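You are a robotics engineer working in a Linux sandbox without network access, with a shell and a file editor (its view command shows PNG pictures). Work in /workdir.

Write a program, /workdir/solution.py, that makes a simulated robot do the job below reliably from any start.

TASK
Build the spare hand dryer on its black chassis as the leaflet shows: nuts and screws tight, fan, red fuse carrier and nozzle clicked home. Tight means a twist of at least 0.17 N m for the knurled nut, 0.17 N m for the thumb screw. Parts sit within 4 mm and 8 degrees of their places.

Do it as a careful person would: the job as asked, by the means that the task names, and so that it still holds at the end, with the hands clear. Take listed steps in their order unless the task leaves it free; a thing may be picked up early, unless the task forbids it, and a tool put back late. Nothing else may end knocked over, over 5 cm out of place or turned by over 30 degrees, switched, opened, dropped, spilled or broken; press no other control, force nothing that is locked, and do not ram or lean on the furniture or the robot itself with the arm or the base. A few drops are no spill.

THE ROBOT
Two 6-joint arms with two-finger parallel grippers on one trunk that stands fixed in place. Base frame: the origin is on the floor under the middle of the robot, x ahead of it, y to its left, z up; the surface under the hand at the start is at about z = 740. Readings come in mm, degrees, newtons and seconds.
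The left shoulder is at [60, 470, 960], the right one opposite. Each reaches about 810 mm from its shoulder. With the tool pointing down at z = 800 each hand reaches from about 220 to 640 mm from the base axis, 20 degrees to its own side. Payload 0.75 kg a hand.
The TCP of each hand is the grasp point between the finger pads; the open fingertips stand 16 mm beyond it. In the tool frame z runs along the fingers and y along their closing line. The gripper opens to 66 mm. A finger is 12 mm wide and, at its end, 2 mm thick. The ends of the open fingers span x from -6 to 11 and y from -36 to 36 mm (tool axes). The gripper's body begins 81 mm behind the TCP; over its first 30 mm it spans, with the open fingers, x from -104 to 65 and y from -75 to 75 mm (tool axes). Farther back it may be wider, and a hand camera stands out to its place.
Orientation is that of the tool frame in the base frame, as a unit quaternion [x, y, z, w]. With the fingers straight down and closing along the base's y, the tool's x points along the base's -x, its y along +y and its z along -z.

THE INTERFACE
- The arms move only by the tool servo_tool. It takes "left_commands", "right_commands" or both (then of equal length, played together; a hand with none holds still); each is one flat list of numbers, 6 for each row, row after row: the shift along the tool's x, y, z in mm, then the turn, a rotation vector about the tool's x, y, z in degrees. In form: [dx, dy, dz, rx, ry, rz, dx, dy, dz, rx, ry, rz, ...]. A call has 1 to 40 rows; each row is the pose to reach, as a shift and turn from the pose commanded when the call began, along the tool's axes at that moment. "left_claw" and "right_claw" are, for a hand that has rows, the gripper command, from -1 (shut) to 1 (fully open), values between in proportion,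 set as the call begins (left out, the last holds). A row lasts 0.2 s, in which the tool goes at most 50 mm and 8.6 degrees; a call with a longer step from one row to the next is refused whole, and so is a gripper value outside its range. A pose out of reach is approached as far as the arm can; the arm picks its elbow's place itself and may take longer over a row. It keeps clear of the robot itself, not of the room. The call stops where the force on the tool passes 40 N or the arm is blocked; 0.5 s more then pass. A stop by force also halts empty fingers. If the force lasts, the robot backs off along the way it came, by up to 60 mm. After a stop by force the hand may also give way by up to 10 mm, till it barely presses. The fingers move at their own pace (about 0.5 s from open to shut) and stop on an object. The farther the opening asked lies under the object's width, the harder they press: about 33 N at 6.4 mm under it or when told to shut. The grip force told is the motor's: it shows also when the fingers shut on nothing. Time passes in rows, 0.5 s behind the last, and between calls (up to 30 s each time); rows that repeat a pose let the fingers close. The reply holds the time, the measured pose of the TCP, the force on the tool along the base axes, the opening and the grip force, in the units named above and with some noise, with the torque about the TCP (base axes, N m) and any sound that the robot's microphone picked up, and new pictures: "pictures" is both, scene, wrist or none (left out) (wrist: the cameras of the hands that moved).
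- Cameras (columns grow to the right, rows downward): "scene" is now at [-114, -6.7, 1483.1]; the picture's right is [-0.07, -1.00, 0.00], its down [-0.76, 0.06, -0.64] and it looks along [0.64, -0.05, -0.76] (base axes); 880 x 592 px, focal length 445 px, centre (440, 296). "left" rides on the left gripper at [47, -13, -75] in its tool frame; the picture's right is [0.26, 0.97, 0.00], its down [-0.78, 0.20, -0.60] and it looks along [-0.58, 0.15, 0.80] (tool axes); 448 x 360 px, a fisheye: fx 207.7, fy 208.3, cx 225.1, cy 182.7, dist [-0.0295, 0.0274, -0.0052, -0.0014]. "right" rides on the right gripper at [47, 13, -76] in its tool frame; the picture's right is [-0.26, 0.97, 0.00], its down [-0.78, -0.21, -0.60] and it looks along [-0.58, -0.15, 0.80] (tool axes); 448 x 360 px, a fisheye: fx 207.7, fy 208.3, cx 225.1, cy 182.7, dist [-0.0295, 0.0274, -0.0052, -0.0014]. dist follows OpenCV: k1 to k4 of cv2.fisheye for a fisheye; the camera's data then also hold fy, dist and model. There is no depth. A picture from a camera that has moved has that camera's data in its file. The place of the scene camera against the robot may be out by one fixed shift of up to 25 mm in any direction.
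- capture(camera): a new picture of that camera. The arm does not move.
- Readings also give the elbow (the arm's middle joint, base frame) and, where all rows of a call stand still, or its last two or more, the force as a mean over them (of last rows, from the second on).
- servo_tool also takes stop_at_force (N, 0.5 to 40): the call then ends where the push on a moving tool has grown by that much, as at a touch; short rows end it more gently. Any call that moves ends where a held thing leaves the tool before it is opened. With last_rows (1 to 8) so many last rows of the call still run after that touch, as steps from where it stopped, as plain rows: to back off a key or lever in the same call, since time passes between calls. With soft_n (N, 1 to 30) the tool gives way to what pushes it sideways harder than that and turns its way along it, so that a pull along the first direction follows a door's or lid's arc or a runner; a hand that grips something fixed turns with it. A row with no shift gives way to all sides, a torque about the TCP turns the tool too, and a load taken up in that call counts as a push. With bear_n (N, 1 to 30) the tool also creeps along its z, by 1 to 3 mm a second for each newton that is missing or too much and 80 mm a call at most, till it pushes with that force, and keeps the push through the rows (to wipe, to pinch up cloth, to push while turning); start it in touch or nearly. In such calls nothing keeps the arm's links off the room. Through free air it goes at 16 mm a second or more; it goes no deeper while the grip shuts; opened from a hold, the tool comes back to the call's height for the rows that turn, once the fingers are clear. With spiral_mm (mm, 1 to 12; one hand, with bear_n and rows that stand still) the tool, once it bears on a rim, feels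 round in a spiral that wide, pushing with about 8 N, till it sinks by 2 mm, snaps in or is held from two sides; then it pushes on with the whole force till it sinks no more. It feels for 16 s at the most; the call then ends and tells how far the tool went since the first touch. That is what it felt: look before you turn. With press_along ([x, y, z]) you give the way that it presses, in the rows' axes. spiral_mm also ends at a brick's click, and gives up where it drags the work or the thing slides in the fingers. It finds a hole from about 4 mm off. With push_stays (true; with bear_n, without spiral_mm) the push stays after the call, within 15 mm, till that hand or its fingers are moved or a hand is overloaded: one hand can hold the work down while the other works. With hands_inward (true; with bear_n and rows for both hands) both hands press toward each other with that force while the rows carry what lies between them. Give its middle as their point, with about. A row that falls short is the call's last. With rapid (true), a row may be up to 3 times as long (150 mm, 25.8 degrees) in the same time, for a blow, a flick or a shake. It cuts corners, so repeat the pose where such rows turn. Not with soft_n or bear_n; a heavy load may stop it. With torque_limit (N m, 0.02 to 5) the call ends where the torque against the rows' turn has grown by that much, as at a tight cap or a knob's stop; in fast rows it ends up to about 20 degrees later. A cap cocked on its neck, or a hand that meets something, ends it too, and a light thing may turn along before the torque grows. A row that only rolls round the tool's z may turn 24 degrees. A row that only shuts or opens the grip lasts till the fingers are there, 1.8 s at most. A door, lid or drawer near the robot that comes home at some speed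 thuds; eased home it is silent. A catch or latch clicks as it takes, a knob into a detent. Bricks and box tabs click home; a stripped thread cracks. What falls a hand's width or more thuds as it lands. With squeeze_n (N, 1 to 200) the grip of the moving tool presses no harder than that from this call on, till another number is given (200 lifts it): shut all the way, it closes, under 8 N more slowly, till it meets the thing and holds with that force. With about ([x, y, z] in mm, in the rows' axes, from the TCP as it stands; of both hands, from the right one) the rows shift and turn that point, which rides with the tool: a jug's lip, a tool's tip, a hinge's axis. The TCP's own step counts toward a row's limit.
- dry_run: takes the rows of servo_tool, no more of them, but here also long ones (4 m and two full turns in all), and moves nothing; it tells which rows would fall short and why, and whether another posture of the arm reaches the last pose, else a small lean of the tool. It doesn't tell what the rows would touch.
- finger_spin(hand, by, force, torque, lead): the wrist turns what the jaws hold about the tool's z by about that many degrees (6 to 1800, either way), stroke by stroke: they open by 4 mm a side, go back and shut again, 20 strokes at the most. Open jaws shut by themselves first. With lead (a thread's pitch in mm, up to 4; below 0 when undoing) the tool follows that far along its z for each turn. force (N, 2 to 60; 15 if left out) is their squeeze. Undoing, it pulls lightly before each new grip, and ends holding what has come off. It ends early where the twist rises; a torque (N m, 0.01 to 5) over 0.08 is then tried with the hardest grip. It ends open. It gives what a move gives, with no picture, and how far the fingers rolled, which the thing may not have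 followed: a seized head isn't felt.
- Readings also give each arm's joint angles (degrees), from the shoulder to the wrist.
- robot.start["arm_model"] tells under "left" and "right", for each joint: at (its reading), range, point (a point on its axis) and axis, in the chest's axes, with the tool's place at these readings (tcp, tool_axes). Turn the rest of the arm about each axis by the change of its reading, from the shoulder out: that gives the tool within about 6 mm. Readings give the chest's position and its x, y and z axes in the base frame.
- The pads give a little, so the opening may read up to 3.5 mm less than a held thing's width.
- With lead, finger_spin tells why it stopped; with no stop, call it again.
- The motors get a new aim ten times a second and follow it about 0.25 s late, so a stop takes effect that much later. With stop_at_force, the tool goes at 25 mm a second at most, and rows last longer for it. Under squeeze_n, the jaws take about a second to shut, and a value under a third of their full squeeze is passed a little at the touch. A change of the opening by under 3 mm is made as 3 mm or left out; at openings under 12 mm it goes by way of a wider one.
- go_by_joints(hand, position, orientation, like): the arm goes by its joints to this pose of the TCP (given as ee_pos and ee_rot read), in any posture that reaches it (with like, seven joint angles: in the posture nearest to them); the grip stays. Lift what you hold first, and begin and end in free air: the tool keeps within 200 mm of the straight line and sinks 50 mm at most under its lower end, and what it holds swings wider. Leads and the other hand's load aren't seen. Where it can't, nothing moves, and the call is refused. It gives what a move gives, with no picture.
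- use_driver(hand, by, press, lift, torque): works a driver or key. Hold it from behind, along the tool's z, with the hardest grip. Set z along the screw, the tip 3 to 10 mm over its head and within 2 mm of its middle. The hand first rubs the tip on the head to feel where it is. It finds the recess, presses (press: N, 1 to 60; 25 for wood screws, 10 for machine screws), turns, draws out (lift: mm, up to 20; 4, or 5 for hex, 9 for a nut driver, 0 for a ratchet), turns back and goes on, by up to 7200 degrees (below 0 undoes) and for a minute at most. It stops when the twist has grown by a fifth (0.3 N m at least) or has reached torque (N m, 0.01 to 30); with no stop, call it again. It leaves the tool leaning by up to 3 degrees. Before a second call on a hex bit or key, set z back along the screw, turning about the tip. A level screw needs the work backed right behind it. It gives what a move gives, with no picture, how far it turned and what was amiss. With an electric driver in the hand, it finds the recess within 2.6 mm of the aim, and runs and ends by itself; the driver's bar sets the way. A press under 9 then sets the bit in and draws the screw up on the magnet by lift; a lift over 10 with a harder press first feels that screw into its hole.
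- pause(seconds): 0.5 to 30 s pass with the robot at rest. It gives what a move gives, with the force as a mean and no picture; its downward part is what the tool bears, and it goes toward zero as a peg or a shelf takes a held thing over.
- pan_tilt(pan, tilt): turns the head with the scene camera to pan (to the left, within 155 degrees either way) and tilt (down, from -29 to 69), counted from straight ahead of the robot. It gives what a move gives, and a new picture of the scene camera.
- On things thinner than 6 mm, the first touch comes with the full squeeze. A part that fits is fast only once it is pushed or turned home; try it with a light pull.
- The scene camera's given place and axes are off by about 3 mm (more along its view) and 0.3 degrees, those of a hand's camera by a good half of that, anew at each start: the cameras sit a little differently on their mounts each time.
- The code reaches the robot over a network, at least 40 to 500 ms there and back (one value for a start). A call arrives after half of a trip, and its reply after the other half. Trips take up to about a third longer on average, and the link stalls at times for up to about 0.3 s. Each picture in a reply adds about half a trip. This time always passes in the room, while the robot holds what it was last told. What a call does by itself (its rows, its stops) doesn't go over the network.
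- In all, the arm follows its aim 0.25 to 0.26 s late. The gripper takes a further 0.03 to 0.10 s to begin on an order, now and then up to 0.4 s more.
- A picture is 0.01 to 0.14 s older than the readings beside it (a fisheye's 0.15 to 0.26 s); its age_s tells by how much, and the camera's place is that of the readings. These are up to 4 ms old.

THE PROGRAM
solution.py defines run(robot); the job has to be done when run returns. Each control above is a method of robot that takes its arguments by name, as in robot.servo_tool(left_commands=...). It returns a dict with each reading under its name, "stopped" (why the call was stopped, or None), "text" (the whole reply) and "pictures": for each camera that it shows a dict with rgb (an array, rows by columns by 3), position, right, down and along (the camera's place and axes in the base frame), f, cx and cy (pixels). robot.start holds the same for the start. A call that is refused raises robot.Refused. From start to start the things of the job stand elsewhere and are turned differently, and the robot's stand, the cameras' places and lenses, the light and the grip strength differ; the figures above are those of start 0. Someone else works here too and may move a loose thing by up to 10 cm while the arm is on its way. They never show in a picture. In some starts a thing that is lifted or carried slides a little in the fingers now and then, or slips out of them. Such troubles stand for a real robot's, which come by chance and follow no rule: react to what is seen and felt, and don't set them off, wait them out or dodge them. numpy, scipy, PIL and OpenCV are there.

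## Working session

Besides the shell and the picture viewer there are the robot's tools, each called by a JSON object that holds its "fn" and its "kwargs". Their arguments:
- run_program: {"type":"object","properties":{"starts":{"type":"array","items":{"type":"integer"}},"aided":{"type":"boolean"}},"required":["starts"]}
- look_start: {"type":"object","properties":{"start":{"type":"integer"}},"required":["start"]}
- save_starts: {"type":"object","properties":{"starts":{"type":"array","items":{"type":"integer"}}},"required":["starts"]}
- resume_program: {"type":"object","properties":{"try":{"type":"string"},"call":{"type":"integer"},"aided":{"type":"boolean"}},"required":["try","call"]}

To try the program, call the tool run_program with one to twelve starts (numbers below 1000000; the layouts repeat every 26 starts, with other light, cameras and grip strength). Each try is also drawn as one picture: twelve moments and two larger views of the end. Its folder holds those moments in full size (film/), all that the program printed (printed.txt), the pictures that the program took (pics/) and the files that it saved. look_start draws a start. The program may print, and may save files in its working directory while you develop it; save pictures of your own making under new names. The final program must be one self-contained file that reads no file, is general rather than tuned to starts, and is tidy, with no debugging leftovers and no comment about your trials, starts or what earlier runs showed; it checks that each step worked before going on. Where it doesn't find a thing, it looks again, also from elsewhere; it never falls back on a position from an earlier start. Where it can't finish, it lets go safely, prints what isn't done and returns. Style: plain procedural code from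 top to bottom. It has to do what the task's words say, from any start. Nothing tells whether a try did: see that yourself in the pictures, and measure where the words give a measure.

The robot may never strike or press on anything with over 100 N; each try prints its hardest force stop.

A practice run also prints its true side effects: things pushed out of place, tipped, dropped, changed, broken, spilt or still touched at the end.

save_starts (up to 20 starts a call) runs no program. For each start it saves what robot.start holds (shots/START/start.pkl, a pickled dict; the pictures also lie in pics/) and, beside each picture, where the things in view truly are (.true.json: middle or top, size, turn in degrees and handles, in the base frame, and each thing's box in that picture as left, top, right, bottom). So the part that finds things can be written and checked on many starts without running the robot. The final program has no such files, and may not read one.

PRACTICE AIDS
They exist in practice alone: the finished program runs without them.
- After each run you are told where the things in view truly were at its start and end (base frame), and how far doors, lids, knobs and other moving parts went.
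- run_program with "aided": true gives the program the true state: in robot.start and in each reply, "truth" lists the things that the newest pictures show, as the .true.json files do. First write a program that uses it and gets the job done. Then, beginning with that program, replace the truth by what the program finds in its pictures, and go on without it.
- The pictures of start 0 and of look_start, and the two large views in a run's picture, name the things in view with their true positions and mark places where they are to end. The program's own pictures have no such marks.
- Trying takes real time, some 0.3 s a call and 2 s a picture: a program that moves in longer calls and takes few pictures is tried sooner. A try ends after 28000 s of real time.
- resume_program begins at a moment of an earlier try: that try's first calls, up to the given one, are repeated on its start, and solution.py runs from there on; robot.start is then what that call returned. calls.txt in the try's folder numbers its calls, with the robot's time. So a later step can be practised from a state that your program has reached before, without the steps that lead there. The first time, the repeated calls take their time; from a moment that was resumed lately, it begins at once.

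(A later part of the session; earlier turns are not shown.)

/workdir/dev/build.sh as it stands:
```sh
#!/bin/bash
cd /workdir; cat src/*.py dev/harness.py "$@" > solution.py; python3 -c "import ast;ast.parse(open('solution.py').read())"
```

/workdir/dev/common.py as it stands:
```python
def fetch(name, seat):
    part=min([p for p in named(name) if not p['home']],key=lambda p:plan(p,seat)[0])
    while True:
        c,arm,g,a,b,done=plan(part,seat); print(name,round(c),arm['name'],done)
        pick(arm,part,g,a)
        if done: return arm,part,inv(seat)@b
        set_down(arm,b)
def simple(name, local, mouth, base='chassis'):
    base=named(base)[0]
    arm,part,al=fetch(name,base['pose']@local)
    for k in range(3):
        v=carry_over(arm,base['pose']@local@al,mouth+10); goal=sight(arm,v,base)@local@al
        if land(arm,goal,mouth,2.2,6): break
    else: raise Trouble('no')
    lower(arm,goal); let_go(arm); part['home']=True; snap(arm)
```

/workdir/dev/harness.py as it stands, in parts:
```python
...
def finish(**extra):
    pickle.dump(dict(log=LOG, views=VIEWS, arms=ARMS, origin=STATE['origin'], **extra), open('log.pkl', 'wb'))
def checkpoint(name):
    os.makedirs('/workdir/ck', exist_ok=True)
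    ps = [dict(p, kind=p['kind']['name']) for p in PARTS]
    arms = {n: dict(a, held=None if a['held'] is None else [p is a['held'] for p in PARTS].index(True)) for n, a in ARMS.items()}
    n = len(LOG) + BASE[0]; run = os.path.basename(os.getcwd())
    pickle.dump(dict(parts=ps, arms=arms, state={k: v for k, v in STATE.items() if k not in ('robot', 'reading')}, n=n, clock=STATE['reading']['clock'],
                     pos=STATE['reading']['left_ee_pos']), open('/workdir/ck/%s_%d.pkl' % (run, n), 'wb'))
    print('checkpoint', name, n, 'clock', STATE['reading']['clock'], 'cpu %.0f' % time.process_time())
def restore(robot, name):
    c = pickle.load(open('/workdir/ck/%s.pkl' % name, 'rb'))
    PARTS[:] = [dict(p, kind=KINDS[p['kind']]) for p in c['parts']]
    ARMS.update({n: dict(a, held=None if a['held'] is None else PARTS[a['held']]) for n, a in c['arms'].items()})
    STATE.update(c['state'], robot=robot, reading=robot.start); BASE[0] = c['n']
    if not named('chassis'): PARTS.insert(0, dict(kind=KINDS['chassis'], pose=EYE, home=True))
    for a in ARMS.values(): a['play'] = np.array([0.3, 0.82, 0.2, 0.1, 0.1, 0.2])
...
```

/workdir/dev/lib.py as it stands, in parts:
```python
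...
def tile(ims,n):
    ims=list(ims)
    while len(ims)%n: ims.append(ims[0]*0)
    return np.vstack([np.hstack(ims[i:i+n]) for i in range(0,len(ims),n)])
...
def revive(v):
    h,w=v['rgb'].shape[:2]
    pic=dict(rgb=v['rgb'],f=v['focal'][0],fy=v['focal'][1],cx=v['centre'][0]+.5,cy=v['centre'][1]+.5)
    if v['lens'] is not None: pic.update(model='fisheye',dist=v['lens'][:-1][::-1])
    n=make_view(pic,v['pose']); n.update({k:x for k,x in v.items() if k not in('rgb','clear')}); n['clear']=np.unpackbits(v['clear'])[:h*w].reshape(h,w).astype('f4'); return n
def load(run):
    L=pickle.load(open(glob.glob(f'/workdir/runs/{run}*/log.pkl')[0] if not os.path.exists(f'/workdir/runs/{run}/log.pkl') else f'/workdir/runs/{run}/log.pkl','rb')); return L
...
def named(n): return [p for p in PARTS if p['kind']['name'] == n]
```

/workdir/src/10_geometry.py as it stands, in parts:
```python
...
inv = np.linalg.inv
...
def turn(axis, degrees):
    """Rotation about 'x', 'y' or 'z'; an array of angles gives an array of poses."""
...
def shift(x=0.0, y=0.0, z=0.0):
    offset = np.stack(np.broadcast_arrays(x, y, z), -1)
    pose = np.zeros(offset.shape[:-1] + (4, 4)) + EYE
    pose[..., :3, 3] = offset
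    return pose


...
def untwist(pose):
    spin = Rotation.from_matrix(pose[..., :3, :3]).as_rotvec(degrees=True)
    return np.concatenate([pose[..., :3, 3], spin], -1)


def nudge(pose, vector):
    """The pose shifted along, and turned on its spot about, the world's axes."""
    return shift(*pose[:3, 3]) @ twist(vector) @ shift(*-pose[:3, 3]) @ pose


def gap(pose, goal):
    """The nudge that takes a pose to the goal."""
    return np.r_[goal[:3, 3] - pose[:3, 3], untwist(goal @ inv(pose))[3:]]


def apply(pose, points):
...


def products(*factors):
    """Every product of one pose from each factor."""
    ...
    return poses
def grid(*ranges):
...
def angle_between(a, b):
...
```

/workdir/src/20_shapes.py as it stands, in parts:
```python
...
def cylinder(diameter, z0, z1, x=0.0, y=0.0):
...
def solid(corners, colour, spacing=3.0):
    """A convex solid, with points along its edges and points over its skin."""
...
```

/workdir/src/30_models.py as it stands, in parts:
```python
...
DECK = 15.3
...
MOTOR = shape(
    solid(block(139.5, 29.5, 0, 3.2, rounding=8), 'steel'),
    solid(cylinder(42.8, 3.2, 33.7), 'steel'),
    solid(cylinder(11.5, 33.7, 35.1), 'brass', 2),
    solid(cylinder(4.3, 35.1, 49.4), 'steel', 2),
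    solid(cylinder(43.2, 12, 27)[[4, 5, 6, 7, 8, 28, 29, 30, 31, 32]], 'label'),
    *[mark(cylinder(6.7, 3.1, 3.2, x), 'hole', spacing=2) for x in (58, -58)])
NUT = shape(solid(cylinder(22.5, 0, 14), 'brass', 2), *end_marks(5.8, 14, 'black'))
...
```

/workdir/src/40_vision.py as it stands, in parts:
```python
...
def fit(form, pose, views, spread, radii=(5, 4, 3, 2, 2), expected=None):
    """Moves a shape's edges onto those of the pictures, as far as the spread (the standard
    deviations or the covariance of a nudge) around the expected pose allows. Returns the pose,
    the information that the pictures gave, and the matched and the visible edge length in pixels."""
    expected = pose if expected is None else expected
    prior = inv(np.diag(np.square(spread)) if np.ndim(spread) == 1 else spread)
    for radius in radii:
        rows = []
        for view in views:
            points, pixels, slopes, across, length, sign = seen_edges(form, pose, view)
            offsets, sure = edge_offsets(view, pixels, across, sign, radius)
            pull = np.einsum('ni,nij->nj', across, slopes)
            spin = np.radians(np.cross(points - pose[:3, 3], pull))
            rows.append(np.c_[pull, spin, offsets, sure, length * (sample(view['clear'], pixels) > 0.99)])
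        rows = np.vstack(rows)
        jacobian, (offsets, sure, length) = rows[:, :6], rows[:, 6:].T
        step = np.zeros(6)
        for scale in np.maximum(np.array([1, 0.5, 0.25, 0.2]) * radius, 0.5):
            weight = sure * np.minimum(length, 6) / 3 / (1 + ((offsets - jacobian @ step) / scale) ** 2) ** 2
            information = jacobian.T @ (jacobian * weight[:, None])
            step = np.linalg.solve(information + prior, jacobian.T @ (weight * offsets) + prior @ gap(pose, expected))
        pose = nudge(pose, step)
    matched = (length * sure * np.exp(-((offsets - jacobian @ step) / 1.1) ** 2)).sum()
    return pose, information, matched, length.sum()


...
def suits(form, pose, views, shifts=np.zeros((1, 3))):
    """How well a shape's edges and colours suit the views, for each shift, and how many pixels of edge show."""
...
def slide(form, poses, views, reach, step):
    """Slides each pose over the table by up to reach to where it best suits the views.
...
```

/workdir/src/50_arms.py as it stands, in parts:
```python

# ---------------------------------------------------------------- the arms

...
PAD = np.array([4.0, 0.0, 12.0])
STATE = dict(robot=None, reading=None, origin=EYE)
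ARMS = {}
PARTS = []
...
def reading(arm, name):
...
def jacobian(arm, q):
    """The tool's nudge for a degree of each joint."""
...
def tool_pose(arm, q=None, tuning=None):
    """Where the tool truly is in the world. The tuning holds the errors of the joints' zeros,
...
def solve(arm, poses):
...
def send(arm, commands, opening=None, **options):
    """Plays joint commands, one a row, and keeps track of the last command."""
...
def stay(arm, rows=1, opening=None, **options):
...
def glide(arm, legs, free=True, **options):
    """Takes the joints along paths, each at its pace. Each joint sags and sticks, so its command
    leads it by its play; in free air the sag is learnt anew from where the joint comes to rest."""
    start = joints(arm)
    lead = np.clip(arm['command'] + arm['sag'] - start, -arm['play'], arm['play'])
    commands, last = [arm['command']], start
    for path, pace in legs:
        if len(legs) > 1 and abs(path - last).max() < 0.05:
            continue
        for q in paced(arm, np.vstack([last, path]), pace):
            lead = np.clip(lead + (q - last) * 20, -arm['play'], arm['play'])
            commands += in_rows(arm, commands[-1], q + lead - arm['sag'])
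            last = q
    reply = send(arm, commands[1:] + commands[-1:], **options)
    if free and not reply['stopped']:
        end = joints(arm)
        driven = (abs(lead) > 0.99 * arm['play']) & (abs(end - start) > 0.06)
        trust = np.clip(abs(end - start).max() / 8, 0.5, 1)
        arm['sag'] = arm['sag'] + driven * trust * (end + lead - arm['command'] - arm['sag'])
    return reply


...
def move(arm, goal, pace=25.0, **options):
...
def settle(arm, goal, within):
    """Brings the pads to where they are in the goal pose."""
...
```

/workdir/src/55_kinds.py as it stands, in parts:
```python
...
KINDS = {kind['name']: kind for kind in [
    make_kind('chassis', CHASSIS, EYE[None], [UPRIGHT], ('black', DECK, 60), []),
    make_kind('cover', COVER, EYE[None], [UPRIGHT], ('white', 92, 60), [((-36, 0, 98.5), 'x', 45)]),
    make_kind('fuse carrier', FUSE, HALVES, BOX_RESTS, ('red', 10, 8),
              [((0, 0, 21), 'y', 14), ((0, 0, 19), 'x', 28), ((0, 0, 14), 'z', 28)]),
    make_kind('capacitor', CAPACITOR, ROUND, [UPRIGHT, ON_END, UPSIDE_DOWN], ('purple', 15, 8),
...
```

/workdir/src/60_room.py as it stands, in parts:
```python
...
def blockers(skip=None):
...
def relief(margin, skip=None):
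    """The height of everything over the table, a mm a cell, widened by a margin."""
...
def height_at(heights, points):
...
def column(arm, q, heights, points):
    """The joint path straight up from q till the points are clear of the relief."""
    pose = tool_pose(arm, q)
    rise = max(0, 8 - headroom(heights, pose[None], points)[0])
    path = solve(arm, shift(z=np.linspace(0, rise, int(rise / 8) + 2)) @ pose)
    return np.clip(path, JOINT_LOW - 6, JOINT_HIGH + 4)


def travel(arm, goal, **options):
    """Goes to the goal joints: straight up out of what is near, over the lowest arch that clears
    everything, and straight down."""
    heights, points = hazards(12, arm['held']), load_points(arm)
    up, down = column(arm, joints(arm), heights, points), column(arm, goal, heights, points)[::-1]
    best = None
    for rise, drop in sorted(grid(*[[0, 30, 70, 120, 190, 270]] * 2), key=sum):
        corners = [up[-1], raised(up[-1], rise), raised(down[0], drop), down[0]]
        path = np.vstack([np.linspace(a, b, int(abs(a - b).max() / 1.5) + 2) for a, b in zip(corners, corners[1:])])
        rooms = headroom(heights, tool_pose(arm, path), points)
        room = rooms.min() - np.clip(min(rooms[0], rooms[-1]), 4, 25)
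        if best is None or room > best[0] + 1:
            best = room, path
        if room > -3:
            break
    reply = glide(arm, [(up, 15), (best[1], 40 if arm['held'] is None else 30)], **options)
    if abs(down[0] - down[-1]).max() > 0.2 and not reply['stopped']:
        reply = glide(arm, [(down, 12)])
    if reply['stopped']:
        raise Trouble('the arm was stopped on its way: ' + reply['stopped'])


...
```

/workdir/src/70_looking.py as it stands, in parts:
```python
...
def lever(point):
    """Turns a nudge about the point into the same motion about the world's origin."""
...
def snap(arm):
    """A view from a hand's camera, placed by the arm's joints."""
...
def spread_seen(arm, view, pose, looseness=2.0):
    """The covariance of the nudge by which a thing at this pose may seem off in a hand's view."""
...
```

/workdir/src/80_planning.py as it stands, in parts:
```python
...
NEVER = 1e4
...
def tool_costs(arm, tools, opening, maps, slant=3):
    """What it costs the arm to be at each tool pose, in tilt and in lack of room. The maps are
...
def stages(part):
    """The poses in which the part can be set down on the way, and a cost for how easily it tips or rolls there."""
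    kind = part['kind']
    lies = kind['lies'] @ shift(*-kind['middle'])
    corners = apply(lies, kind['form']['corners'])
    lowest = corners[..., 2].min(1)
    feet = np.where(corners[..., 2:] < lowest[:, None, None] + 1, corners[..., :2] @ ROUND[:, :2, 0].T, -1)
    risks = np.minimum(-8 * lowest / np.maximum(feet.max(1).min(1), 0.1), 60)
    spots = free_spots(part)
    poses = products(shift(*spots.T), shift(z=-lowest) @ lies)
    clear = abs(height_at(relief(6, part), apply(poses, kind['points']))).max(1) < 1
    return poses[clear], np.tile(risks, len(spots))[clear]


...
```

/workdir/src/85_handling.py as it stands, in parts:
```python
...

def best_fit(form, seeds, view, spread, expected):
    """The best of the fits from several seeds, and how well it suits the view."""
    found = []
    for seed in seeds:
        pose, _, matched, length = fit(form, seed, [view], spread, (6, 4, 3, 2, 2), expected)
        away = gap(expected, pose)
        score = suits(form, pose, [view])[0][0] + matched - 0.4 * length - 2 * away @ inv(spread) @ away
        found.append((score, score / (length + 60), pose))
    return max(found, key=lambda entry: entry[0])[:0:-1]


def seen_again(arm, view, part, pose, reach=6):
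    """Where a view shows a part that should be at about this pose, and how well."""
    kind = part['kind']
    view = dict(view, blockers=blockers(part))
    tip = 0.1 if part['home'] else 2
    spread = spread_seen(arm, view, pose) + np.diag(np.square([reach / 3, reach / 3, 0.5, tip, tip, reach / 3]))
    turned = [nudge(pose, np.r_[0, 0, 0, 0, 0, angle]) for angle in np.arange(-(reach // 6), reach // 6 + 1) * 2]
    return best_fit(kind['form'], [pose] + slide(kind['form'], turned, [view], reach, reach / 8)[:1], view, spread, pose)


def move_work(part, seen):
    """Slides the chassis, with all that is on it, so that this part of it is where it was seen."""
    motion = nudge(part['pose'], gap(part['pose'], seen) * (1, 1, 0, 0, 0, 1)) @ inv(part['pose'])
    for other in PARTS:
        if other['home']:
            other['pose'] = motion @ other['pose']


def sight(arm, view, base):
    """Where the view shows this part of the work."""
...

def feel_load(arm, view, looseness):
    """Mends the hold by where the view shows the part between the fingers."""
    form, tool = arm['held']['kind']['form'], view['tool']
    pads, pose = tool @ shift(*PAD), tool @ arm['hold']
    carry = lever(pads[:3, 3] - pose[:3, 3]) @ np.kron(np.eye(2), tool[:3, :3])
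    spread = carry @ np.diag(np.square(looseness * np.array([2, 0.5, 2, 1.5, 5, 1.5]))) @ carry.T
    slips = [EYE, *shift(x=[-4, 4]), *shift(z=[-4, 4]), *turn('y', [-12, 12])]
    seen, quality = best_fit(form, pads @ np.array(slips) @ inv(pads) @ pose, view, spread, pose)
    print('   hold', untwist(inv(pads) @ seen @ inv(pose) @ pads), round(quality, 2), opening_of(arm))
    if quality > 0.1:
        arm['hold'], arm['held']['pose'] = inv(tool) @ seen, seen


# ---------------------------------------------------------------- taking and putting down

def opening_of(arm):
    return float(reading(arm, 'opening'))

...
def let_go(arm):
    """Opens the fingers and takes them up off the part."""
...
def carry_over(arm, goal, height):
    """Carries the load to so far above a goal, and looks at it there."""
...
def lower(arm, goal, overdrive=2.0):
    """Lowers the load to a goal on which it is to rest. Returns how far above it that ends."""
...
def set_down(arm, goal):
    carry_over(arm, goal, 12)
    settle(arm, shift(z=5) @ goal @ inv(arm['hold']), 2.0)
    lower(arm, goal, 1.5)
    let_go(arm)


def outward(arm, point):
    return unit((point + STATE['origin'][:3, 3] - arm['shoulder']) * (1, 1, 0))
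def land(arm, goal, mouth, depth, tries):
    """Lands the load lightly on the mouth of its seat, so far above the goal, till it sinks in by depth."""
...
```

View /workdir/pics/m.png

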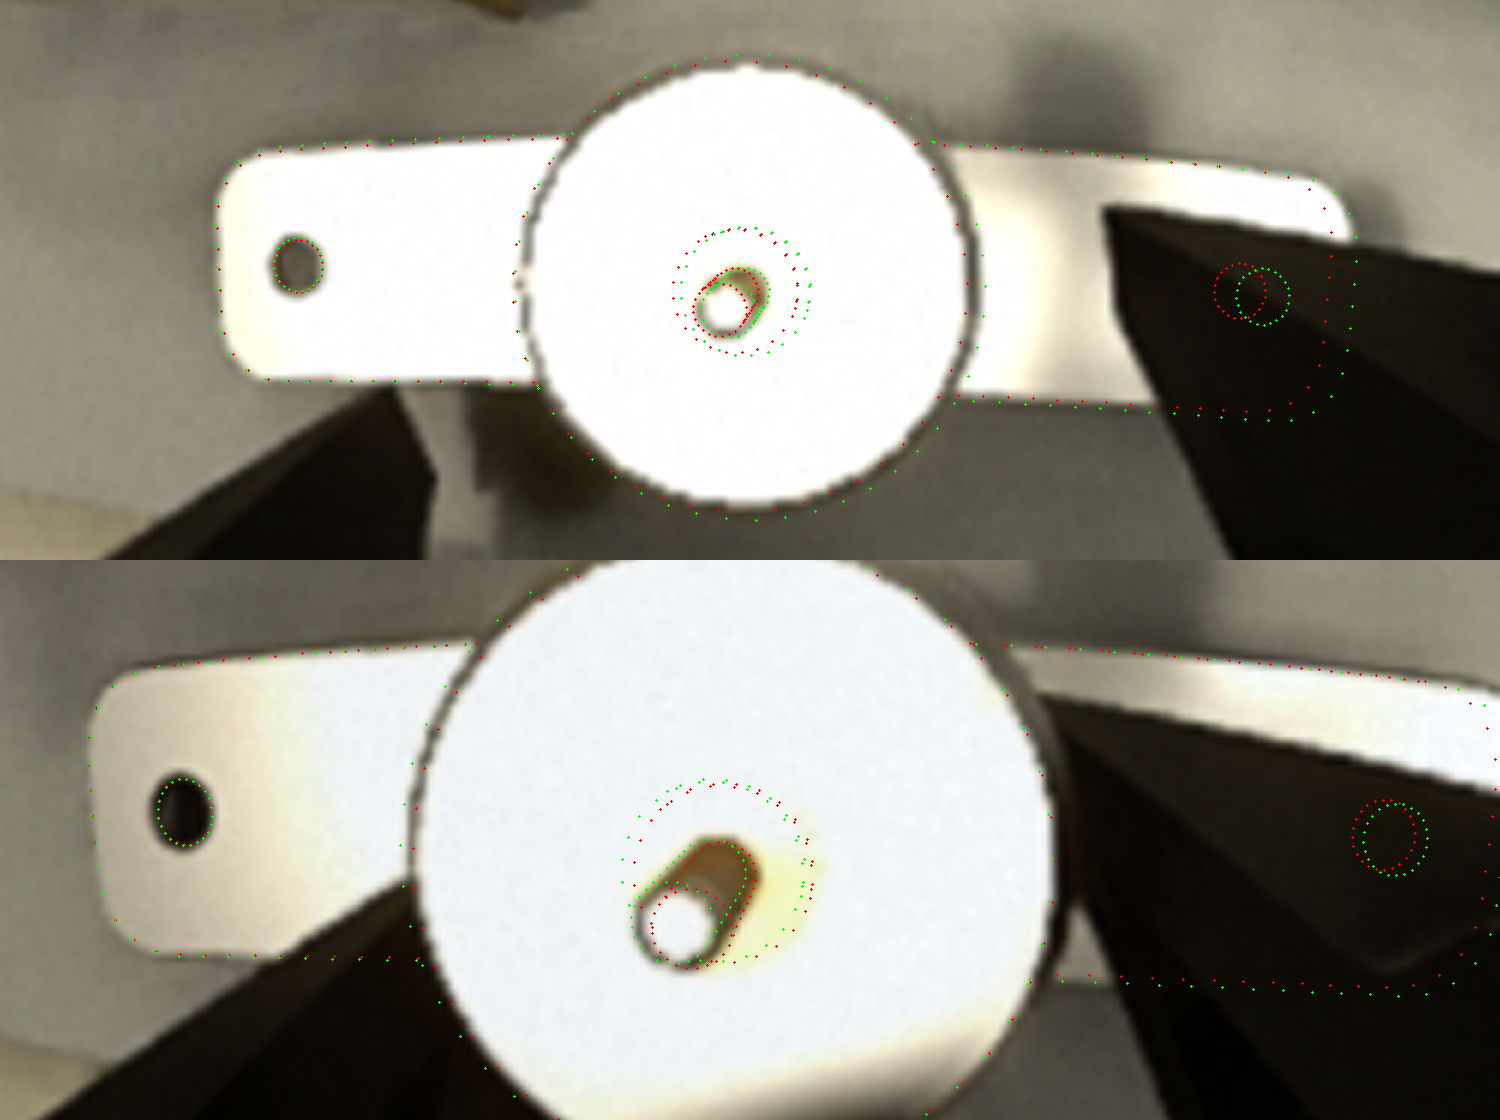

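```bash
cd /workdir; cat > dev/sub.py <<'E'
def sub(f,a,b,n=1):
    f='/workdir/'+f; s=open(f).read(); assert a in s,(f,a); open(f,'w').write(s.replace(a,b) if n==0 else s.replace(a,b,n))
def between(f,a,b,new):
    f='/workdir/'+f; s=open(f).read(); i=s.index(a); j=s.index(b,i+1) if b else len(s); open(f,'w').write(s[:i]+new+s[j:])
E
python3 - <<'E'
exec(open('/workdir/dev/sub.py').read())
sub('src/30_models.py',"solid(cylinder(42.8, 3.2, 33.7), 'steel'),","solid(np.vstack([cylinder(43.8, 3.2, 32.3), cylinder(40.8, 33, 33.8)[24:]]), 'steel'),")
sub('src/30_models.py',"cylinder(4.3, 35.1, 49.4)","cylinder(4.7, 35.1, 49.4)")
sub('src/30_models.py',"cylinder(43.2, 12, 27)","cylinder(44.2, 12, 27)")
sub('src/40_vision.py',"            information = jacobian.T @ (jacobian * weight[:, None])\n","            weight /= 1 + weight.sum() / (60 * len(views))\n            information = jacobian.T @ (jacobian * weight[:, None])\n")
between('src/85_handling.py','def best_fit','def move_work','''def best_fit(form, seeds, view, spread, expected):
    """The best of the fits from several seeds, and how well it suits the view."""
    found = []
    for seed in seeds:
        pose, _, matched, length = fit(form, seed, [view], spread, (6, 4, 3, 2, 2), expected)
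        score = suits(form, pose, [view])[0][0] + matched - 0.4 * length
        found.append((score, score / (length + 60), pose))
    return max(found, key=lambda entry: entry[0])[:0:-1]


def seen_again(arm, view, part, pose, reach=6):
    """Where a view shows a part that should be at about this pose, and how well. Only large things
    tell their height in a single view."""
    form, view = part['kind']['form'], dict(view, blockers=blockers(part))
    spread = np.diag(np.square([reach / 2, reach / 2, 0.15, 0.3, 0.3, reach / 2]))
    if part['kind']['radius'] > 100:
        spread += spread_seen(arm, view, pose)
    turned = [nudge(pose, np.r_[0, 0, 0, 0, 0, angle]) for angle in np.arange(-(reach // 6), reach // 6 + 1) * 2]
    return best_fit(form, [pose] + slide(form, turned, [view], reach, reach / 8)[:1], view, spread, pose)


''')
between('src/85_handling.py','def feel_load','# ------','''def feel_load(arm, view, looseness):
    """Mends the hold by where the view shows the part between the fingers; by much only if it has clearly slid."""
    form, tool = arm['held']['kind']['form'], view['tool']
    pads, pose = tool @ shift(*PAD), tool @ arm['hold']
    carry = lever(pads[:3, 3] - pose[:3, 3]) @ np.kron(np.eye(2), tool[:3, :3])
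    firm, loose = [carry @ np.diag(np.square(spread)) @ carry.T
                   for spread in (looseness * np.array([1, 0.3, 0.5, 1, 3, 1.5]), [5, 0.4, 4, 2, 12, 2])]
    slips = products(shift(*grid([-5, 0, 5], [0], [-4, 0, 4]).T), turn('y', [-14, 0, 14]))
    seen, quality = best_fit(form, [pose], view, firm, pose)
    slid, slid_quality = best_fit(form, pads @ slips @ inv(pads) @ pose, view, loose, pose)
    print('   hold', untwist(inv(pads) @ seen @ inv(pose) @ pads), round(quality, 2), opening_of(arm), untwist(inv(pads) @ slid @ inv(pose) @ pads).round(1), round(slid_quality, 2))
    if slid_quality > max(quality + 0.25, 0.3):
        seen = slid
    arm['hold'], arm['held']['pose'] = inv(tool) @ seen, seen


''')
sub('src/85_handling.py',"    lower(arm, goal, 1.5)\n    let_go(arm)\n","    lower(arm, goal, 1.5)\n    part = arm['held']\n    let_go(arm)\n    part['pose'] = nudge(goal, gap(goal, part['pose']) * (1, 1, 0, 0, 0, 1))\n")
sub('src/60_room.py',"rise = max(0, 8 - headroom","rise = max(0, 16 - headroom")
sub('src/60_room.py',"room = rooms.min() - np.clip(min(rooms[0], rooms[-1]), 4, 25)","room = rooms.min() - np.clip(min(rooms[0], rooms[-1]), 12, 28)")
sub('src/50_arms.py',"            last = q\n    reply = send(arm, commands[1:] + commands[-1:], **options)\n","            last = q\n        commands.append(commands[-1])\n    reply = send(arm, commands[1:] or commands, **options)\n")
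sub('src/80_planning.py','''    clear = abs(height_at(relief(6, part), apply(poses, kind['points']))).max(1) < 1
    return poses[clear], np.tile(risks, len(spots))[clear]
''','''    clear, roomy = [abs(height_at(relief(margin, part), apply(poses, kind['points']))).max(1) < 1 for margin in (6, 16)]
    return poses[clear], (np.tile(risks, len(spots)) + 20 * ~roomy)[clear]
''')
E
python3 - <<'E'
exec(open('/workdir/dev/lib.py').read())
L=load('026_start0'); ARMS.update(L['arms']); STATE['origin']=L['origin']
for i in (8,11):
    v=revive(L['views'][i]); arm=ARMS[v['hand']]
    PARTS[:]=[dict(kind=KINDS[n],pose=p,home=False) for n,p in v['parts']]
    m=named('motor')[0]; P=m['pose']
    seen,q=seen_again(arm,v,m,P); print(gap(P,seen),q)
    s2,_,mm,l=fit(MOTOR,P,[v],[3,3,3,2,2,3]); print(gap(P,s2),mm,l)
for i in (1,2,5,6,9,10,12,13):
    v=revive(L['views'][i]); arm=ARMS[v['hand']]; arm.update(held=dict(kind=KINDS[v['held']]),hold=v['hold']); STATE['reading']={v['hand']+'_opening':0}
    t=time.time(); feel_load(arm,v,1)
print(time.time()-t)
E
```

```text
[ 0.27 -0.13 -0.02 -0.08 -0.06  0.09] 0.6882798621942902
[ 0.27 -0.46 -0.71 -0.57 -0.1   0.1 ] 794.6259545592798 1157.1977602158872
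[-0.26 -0.37 -0.01 -0.05  0.01  0.16] 0.5768730514825304
[-0.35  0.55 -2.54  0.32  0.33  0.29] 635.6090856070737 866.6300525208312
   hold [0.23 0.01 0.05 0.02 0.25 0.03] 1.16 0.0 [-0.7 -0.2  1.8 -0.3 -4.7 -0.3] 1.11
   hold [ 0.06 -0.03  0.01 -0.06 -0.66 -0.08] 1.08 0.0 [-0.5 -0.1  0.8 -0.3 -4.3 -0.3] 1.06
   hold [ 0.69 -0.01  0.12 -0.02 -0.69 -0.03] 1.22 0.0 [ 0.6 -0.1  0.4 -0.1 -1.1 -0.1] 1.23
   hold [ 0.15  0.05  0.04 -0.    0.21 -0.  ] 0.63 0.0 [-0.   0.1  0.3 -0.   0.8  0. ] 0.67
   hold [-0.16  0.04 -0.14  0.81  2.37 -0.2 ] 0.66 0.0 [ 0.7  0.  -1.   0.7  3.9 -0.4] 0.69
   hold [ 0.33 -0.1   0.23 -0.34 -0.58  0.14] 0.4 0.0 [-0.1 -0.2  1.6  0.3 -0.4  0.3] 0.45
   hold [ 0.25 -0.34 -0.76  0.73 -0.29 -0.24] 0.55 0.0 [ 0.5 -0.3 -1.7  0.3 -0.3 -0.5] 0.62
   hold [-0.2  -0.    0.01 -0.07  1.28 -0.04] 0.48 0.0 [ 1.3  0.7 -2.6 -0.8 -1.1 -0.3] 0.62
0.32285499572753906
```

```bash
cd /workdir; cat > dev/x7.py <<'E'
def run(robot):
    try:
        restore(robot,'026_start0_169')
        simple('motor',shift(46,0,DECK+12)@turn('z',90),13)
        checkpoint('motor')
        base=PARTS[0]; local=shift(46,-58,DECK+15.2)
        arm,part,al=fetch('knurled nut',base['pose']@local)
        v=carry_over(arm,base['pose']@local@al,20); goal=sight(arm,v,base)@local@al
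        STATE['goal']=goal; print(al)
        checkpoint('over')
        for k in range(8): land(arm,goal,10,2.2,1); print(STATE['reading']['text'].split('clock')[0])
    except Exception: traceback.print_exc(file=sys.stdout)
    finish()
E
dev/build.sh dev/common.py dev/x7.py
```

```text
(no output)
```

{"fn": "resume_program", "kwargs": {"try": "026_start0", "call": 169}}

```text
start 0: the program ran to its end; ended at 632 s after 59 calls; force stops 0; side effects: dryer nut is still touched; picture: runs/027_start0/film.png
truly, at the start (base frame, mm): motor middle [508.0, 186.0, 774.0], turned -6.0 degrees; dryer cover middle [547.0, -397.0, 802.0], turned -13.0 degrees; heater cassette middle [395.0, 118.0, 777.0], turned -90.0 degrees; sensor board middle [463.0, 356.0, 746.0], turned 15.0 degrees; air filter middle [317.0, 250.0, 777.0], turned -29.0 degrees; capacitor middle [500.0, 246.0, 775.0], turned -152.0 degrees; motor mount middle [328.0, -167.0, 755.0], turned -133.0 degrees; motor mount middle [337.0, 8.0, 755.0], turned 116.0 degrees; fan wheel middle [575.0, 94.0, 758.0], turned 167.0 degrees; fuse carrier middle [646.0, 109.0, 756.0], turned 141.0 degrees; nozzle middle [360.0, -375.0, 762.0], turned -90.0 degrees; knurled nut middle [627.0, 201.0, 756.0], turned -52.0 degrees; thumb screw middle [348.0, -59.0, 760.0], turned -27.0 degrees; knurled nut middle [497.0, 47.0, 756.0], turned -100.0 degrees; thumb screw middle [360.0, -283.0, 764.0], turned 90.0 degrees; grey work board middle [485.0, -70.0, 751.0], turned -90.0 degrees
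truly, at the end (base frame, mm): motor middle [566.0, -70.0, 802.0], turned -91.0 degrees; dryer cover middle [547.0, -397.0, 802.0], turned -13.0 degrees; heater cassette middle [395.0, 118.0, 777.0], turned -90.0 degrees; sensor board middle [463.0, 356.0, 746.0], turned 15.0 degrees; air filter middle [317.0, 250.0, 777.0], turned -28.0 degrees; capacitor middle [500.0, 246.0, 775.0], turned -152.0 degrees; motor mount middle [565.0, -129.0, 771.0], turned -91.0 degrees; fan wheel middle [575.0, 94.0, 758.0], turned 167.0 degrees; fuse carrier middle [646.0, 109.0, 756.0], turned 141.0 degrees; nozzle middle [360.0, -375.0, 762.0], turned -90.0 degrees; knurled nut middle [627.0, 201.0, 756.0], turned -52.0 degrees; thumb screw middle [348.0, -59.0, 760.0], turned -27.0 degrees; knurled nut middle [565.0, -129.0, 798.0], turned -107.0 degrees; thumb screw middle [360.0, -283.0, 764.0], turned 90.0 degrees; dryer chassis middle [519.0, -71.0, 795.0], turned -91.0 degrees; grey work board middle [485.0, -70.0, 751.0], turned -90.0 degrees
motor 127 left False
   seen [ 0.32  0.06 -0.01 -0.08 -0.06  0.02] 0.66
   at [-0.34 -0.18 -0.85 -0.05  0.14  0.25]
   hold [ 0.28  0.01  0.06  0.18  0.98 -0.11] 0.66 43.2 [ 0.3  0.   0.1  0.3  1.3 -0.2] 0.67
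   hold [-0.21  0.    0.07 -0.1  -0.43  0.14] 0.51 43.2 [-0.6 -0.   0.8  0.3 -0.7  0.4] 0.52
   lowered [0.25 1.31 0.27 0.26 0.08 0.04] [-5.   8.2  4.5]
motor 18 right True
   seen [-0.35 -0.35 -0.03 -0.06 -0.02 -0.04] 0.7
   at [ 0.46  0.87  0.39  0.32 -0.06 -0.08]
   hold [-0.09 -0.08  0.26  0.37  0.26 -0.16] 0.67 42.9 [-0.2 -0.2  0.7  0.6  0.3 -0.1] 0.71
   hold [ 0.07  0.    0.02  0.04  0.25 -0.11] 0.76 42.9 [-0.1 -0.2  0.6  0.3  0.4 -0. ] 0.76
   sight chassis [ 0.26 -0.05 -0.08 -0.07 -0.03 -0.04] 1.25
   land [-1.   -0.59 -6.55 -0.27  0.04  0.28] 0.1
   lowered [ 0.89  1.15  0.04  0.26 -0.29 -0.15] [8.1 7.4 4.5]
checkpoint motor 208 clock 578.5 cpu 7
knurled nut 54 right True
   seen [-0.25 -0.13 -0.02 -0.02  0.01 -0.  ] 1.26
   at [-0.19 -0.25  0.89 -0.12  0.22  0.13]
   hold [ 0.26  0.    0.16  0.07  0.81 -0.07] 0.88 21.4 [-0.1 -0.1  0.8  0.2  0.6 -0.1] 0.89
   hold [-0.02 -0.    0.02  0.03 -0.05 -0.04] 1.58 21.4 [-0.4 -0.1  0.7  0.4 -0.3 -0.2] 1.59
   sight chassis [ 0.05  0.13 -0.09  0.16  0.24  0.27] 2.63
[[-0.5   0.87  0.    0.  ]
 [-0.87 -0.5   0.    0.  ]
 [ 0.    0.    1.    0.  ]
 [ 0.    0.    0.    1.  ]]
checkpoint over 220 clock 607.1 cpu 9
   land [-1.11 -0.15 -2.74  0.27  0.    0.12] 7.9

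   land [-1.39 -0.13 -2.75  0.15 -0.02  0.19] 7.3

   land [-1.71 -0.46 -2.46 -0.02  0.06  0.28] 9.0

   land [-0.58  0.46  1.9   0.37 -0.25  0.16] 11.5

   land [-1.16  0.07  0.9   0.19 -0.3   0.16] 10.6

   land [-0.5  -0.19  1.22  0.55 -0.27 -0.  ] 11.3

   land [-1.88 -0.61 -2.74  0.14 -0.08  0.24] 9.9

   land [-1.81 -0.24  0.83  0.24  0.09  0.11] 12.6
```

```bash
cd /workdir; cat > src/87_turning.py <<'E'


# ---------------------------------------------------------------- nuts and screws

STEP = 5


def best_stroke(part, height, width):
    """The arm and the tool poses, in the part's frame, of the best clockwise sweep round an upright part."""
    maps, best = (relief(3, part), relief(7, part)), (-NEVER, None, None)
    for arm in ARMS.values():
        for pitch in range(-50, 51, 5):
            grips = turn('z', -np.arange(0, 720, STEP)) @ shift(z=height) @ turn('y', 180 + pitch) @ shift(*-PAD)
            tools = shift(*part['pose'][:3, 3]) @ grips
            costs = tool_costs(arm, tools, width + 10, maps)
            costs[1:] += NEVER * (abs(np.diff(solve(arm, tools), axis=0)).max(1) > 3 * STEP)
            for count in range(4, 38):
                worth = 60 * np.log(count) - np.lib.stride_tricks.sliding_window_view(costs, count).max(1)
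                if worth.max() > best[0]:
                    best = worth.max(), arm, grips[worth.argmax():][:count]
    return best
E
cat > dev/x8.py <<'E'
def run(robot):
    try:
        restore(robot,'027_start0_220'); arm=ARMS['right']; goal=STATE['goal']; part=arm['held']
        while not land(arm,goal,10,1.5,1): pass
        let_go(arm); v=snap(arm)
        seen,q=seen_again(arm,v,part,part['pose']); print(untwist(part['pose']),untwist(seen),q)
        w,arm,grips=best_stroke(part,7.5,23); print(w,arm['name'],len(grips),angle_between(grips[0][:3,2],(0,0,-1)))
        c=np.r_[goal[:2,3],part['pose'][2,3]]
        travel(arm,solve(arm,shift(*c)@shift(z=20)@grips[0]),opening=33); move(arm,shift(*c)@grips[0],8)
        for k in range(10):
            settle(arm,shift(*c)@grips[0],1.5)
            stay(arm,opening=0); z0=apply(tool_pose(arm),PAD)[0]-c; T0=reading(arm,'ft_torque')
            r=glide(arm,[(solve(arm,shift(*c)@shift(z=-1)@grips),20)],free=False,torque_limit=0.2)
            print(k,z0,apply(tool_pose(arm),PAD)[0]-c,T0,reading(arm,'ft_torque'),reading(arm,'wrist_force'),opening_of(arm),r['text'].split('clock')[0])
            stay(arm,opening=33)
            if r['stopped']: break
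            glide(arm,[(solve(arm,shift(*c)@grips[::-1]),20)])
            v=snap(arm); seen,_,m,l=fit(NUT,shift(*c),[v],[.7,.7,3,.5,.5,1]); print('    nut',untwist(seen)[:3],round(m/l,2)); c[2]=seen[2,3]
    except Exception: traceback.print_exc(file=sys.stdout)
    finish()
E
dev/build.sh dev/common.py dev/x8.py
```

```text
(no output)
```

{"fn": "resume_program", "kwargs": {"try": "027_start0", "call": 220}}

```text
start 0: the program ran to its end; ended at 783 s after 67 calls; force stops 0; side effects: none; picture: runs/028_start0/film.png
truly, at the start (base frame, mm): motor middle [508.0, 186.0, 774.0], turned -6.0 degrees; dryer cover middle [547.0, -397.0, 802.0], turned -13.0 degrees; heater cassette middle [395.0, 118.0, 777.0], turned -90.0 degrees; sensor board middle [463.0, 356.0, 746.0], turned 15.0 degrees; air filter middle [317.0, 250.0, 777.0], turned -29.0 degrees; capacitor middle [500.0, 246.0, 775.0], turned -152.0 degrees; motor mount middle [328.0, -167.0, 755.0], turned -133.0 degrees; motor mount middle [337.0, 8.0, 755.0], turned 116.0 degrees; fan wheel middle [575.0, 94.0, 758.0], turned 167.0 degrees; fuse carrier middle [646.0, 109.0, 756.0], turned 141.0 degrees; nozzle middle [360.0, -375.0, 762.0], turned -90.0 degrees; knurled nut middle [627.0, 201.0, 756.0], turned -52.0 degrees; thumb screw middle [348.0, -59.0, 760.0], turned -27.0 degrees; knurled nut middle [497.0, 47.0, 756.0], turned -100.0 degrees; thumb screw middle [360.0, -283.0, 764.0], turned 90.0 degrees; grey work board middle [485.0, -70.0, 751.0], turned -90.0 degrees
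truly, at the end (base frame, mm): motor middle [568.0, -69.0, 802.0], turned -90.0 degrees; dryer cover middle [547.0, -397.0, 802.0], turned -13.0 degrees; heater cassette middle [395.0, 118.0, 777.0], turned -90.0 degrees; sensor board middle [463.0, 356.0, 746.0], turned 15.0 degrees; air filter middle [317.0, 250.0, 777.0], turned -28.0 degrees; capacitor middle [500.0, 246.0, 775.0], turned -152.0 degrees; motor mount middle [567.0, -128.0, 771.0], turned -90.0 degrees; motor mount middle [567.0, -11.0, 771.0], turned 8.0 degrees; fan wheel middle [575.0, 94.0, 758.0], turned 167.0 degrees; fuse carrier middle [646.0, 109.0, 756.0], turned 141.0 degrees; nozzle middle [360.0, -375.0, 762.0], turned -90.0 degrees; knurled nut middle [627.0, 201.0, 756.0], turned -52.0 degrees; thumb screw middle [348.0, -59.0, 760.0], turned -27.0 degrees; knurled nut middle [567.0, -128.0, 791.0], turned -28.0 degrees; thumb screw middle [360.0, -283.0, 764.0], turned 90.0 degrees; dryer chassis middle [521.0, -70.0, 795.0], turned -90.0 degrees
   land [-1.07  0.11 -2.55  0.37 -0.09 -0.  ] 7.7
[  45.83  -58.14   37.5     0.17    0.64 -119.77] [  46.3   -58.26   37.5     0.14    0.61 -119.77] 1.3828832471179802
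177.46032956205713 right 21 15.000000427661563
0 [0.04 0.25 7.08] [-0.14 -0.16  6.97] [-0.09  0.04 -0.06] [0.03 0.01 0.15] [-7.7 -6.3  2.9] 21.4 
    nut [ 46.89 -58.28  37.06] 0.8
1 [-0.38 -1.03  7.41] [-0.85  0.22  7.18] [-0.21  0.29 -0.04] [0.24 0.05 0.15] [-12.5 -10.6   3.1] 21.8 
    nut [ 46.78 -58.17  36.83] 0.8
2 [-0.14  0.4   7.42] [ 0.39 -0.03  7.2 ] [ 0.02 -0.25 -0.15] [ 0.1  -0.02  0.1 ] [-14.3 -11.9   2. ] 21.8 
    nut [ 46.92 -58.12  36.57] 0.79
3 [-0.1  -0.32  7.9 ] [-0.14  0.13  7.7 ] [ 0.01 -0.34 -0.12] [ 0.3  -0.14  0.12] [-17.4 -14.    2. ] 21.4 
    nut [ 47.1  -58.12  36.66] 0.77
4 [0.45 0.78 8.85] [1.04 0.   8.24] [ 0.06 -0.08 -0.1 ] [0.07 0.03 0.12] [-12.  -10.    2.8] 21.8 
    nut [ 46.93 -58.    35.98] 0.85
5 [-0.02 -0.8   8.56] [-0.39  0.36  8.16] [-0.01 -0.33 -0.18] [ 0.23 -0.1   0.15] [-15.2 -12.1   5.3] 21.8 
    nut [ 47.39 -58.    36.18] 0.83
6 [-0.2  -0.63  6.67] [-0.98  0.32  6.61] [-0.24  0.08  0.13] [ 0.29 -0.17  0.16] [-15.  -12.5   1.2] 21.4 
    nut [ 46.76 -58.13  35.72] 0.79
7 [-0.47 -0.11  8.6 ] [-0.31  0.24  7.97] [-0.07  0.06 -0.11] [-0.06  0.    0.08] [-13.4 -11.5   4.1] 21.8 
    nut [ 46.58 -58.05  35.07] 0.85
8 [0.01 1.   8.55] [ 0.74 -0.21  7.84] [ 0.13 -0.14  0.01] [-0.01 -0.07  0.13] [-11.8 -12.1   1.8] 21.8 
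    nut [ 46.96 -58.12  35.  ] 0.76
9 [ 0.06 -0.29  5.44] [-0.39  0.29  5.28] [-0.12  0.2  -0.05] [ 0.26 -0.12  0.12] [-15.9 -13.5   0.2] 21.4 
    nut [ 47.09 -58.09  34.86] 0.8
```

```bash
cd /workdir; ls; ls src dev ck runs | head -120; wc -l src/*.py
```

```text
ck
dev
pics
runs
shots
solution.py
src
start0
ck:
017_start0_41.pkl
019_start0_133.pkl
020_start0_154.pkl
020_start0_162.pkl
026_start0_169.pkl
026_start0_214.pkl
027_start0_208.pkl
027_start0_220.pkl

dev:
a.py
an1.py
an10.py
an11.py
an2.py
an3.py
an3b.py
an4.py
an5.py
an6.py
an7.py
an8.py
an9.py
base.py
build.sh
ch.pkl
col.pkl
col.py
common.py
edge0.py
fing.py
harness.py
j.py
lib.py
mk.py
mk2.py
mk3.py
mk4.py
mk5.py
p1.py
recal.py
show.py
show2.py
sub.py
t1.py
t2.py
t3.py
t4.py
true.pkl
v.py
vis0.py
w.py
x1.py
x2.py
x3.py
x4.py
x5.py
x6.py
x7.py
x8.py

runs:
002_start1
004_start0
005_start0
006_start0
007_start0
008_start0
009_start0
010_start0
010_start19
010_start6
011_start0
011_start19
012_start0
013_start0
014_start0
014_start16
014_start23
014_start3
014_start4
014_start8
015_start0
016_start16
016_start23
016_start3
016_start4
016_start8
017_start0
018_start0
019_start0
020_start0
021_start0
022_start0
023_start0
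024_start0
025_start0
026_start0
027_start0
028_start0

src:
10_geometry.py
20_shapes.py
30_models.py
40_vision.py
50_arms.py
55_kinds.py
60_room.py
70_looking.py
75_finding.py
80_planning.py
85_handling.py
87_turning.py
   79 src/10_geometry.py
  106 src/20_shapes.py
   87 src/30_models.py
  218 src/40_vision.py
  178 src/50_arms.py
   67 src/55_kinds.py
  118 src/60_room.py
  179 src/70_looking.py
  186 src/75_finding.py
   95 src/80_planning.py
  166 src/85_handling.py
   21 src/87_turning.py
 1500 total
```

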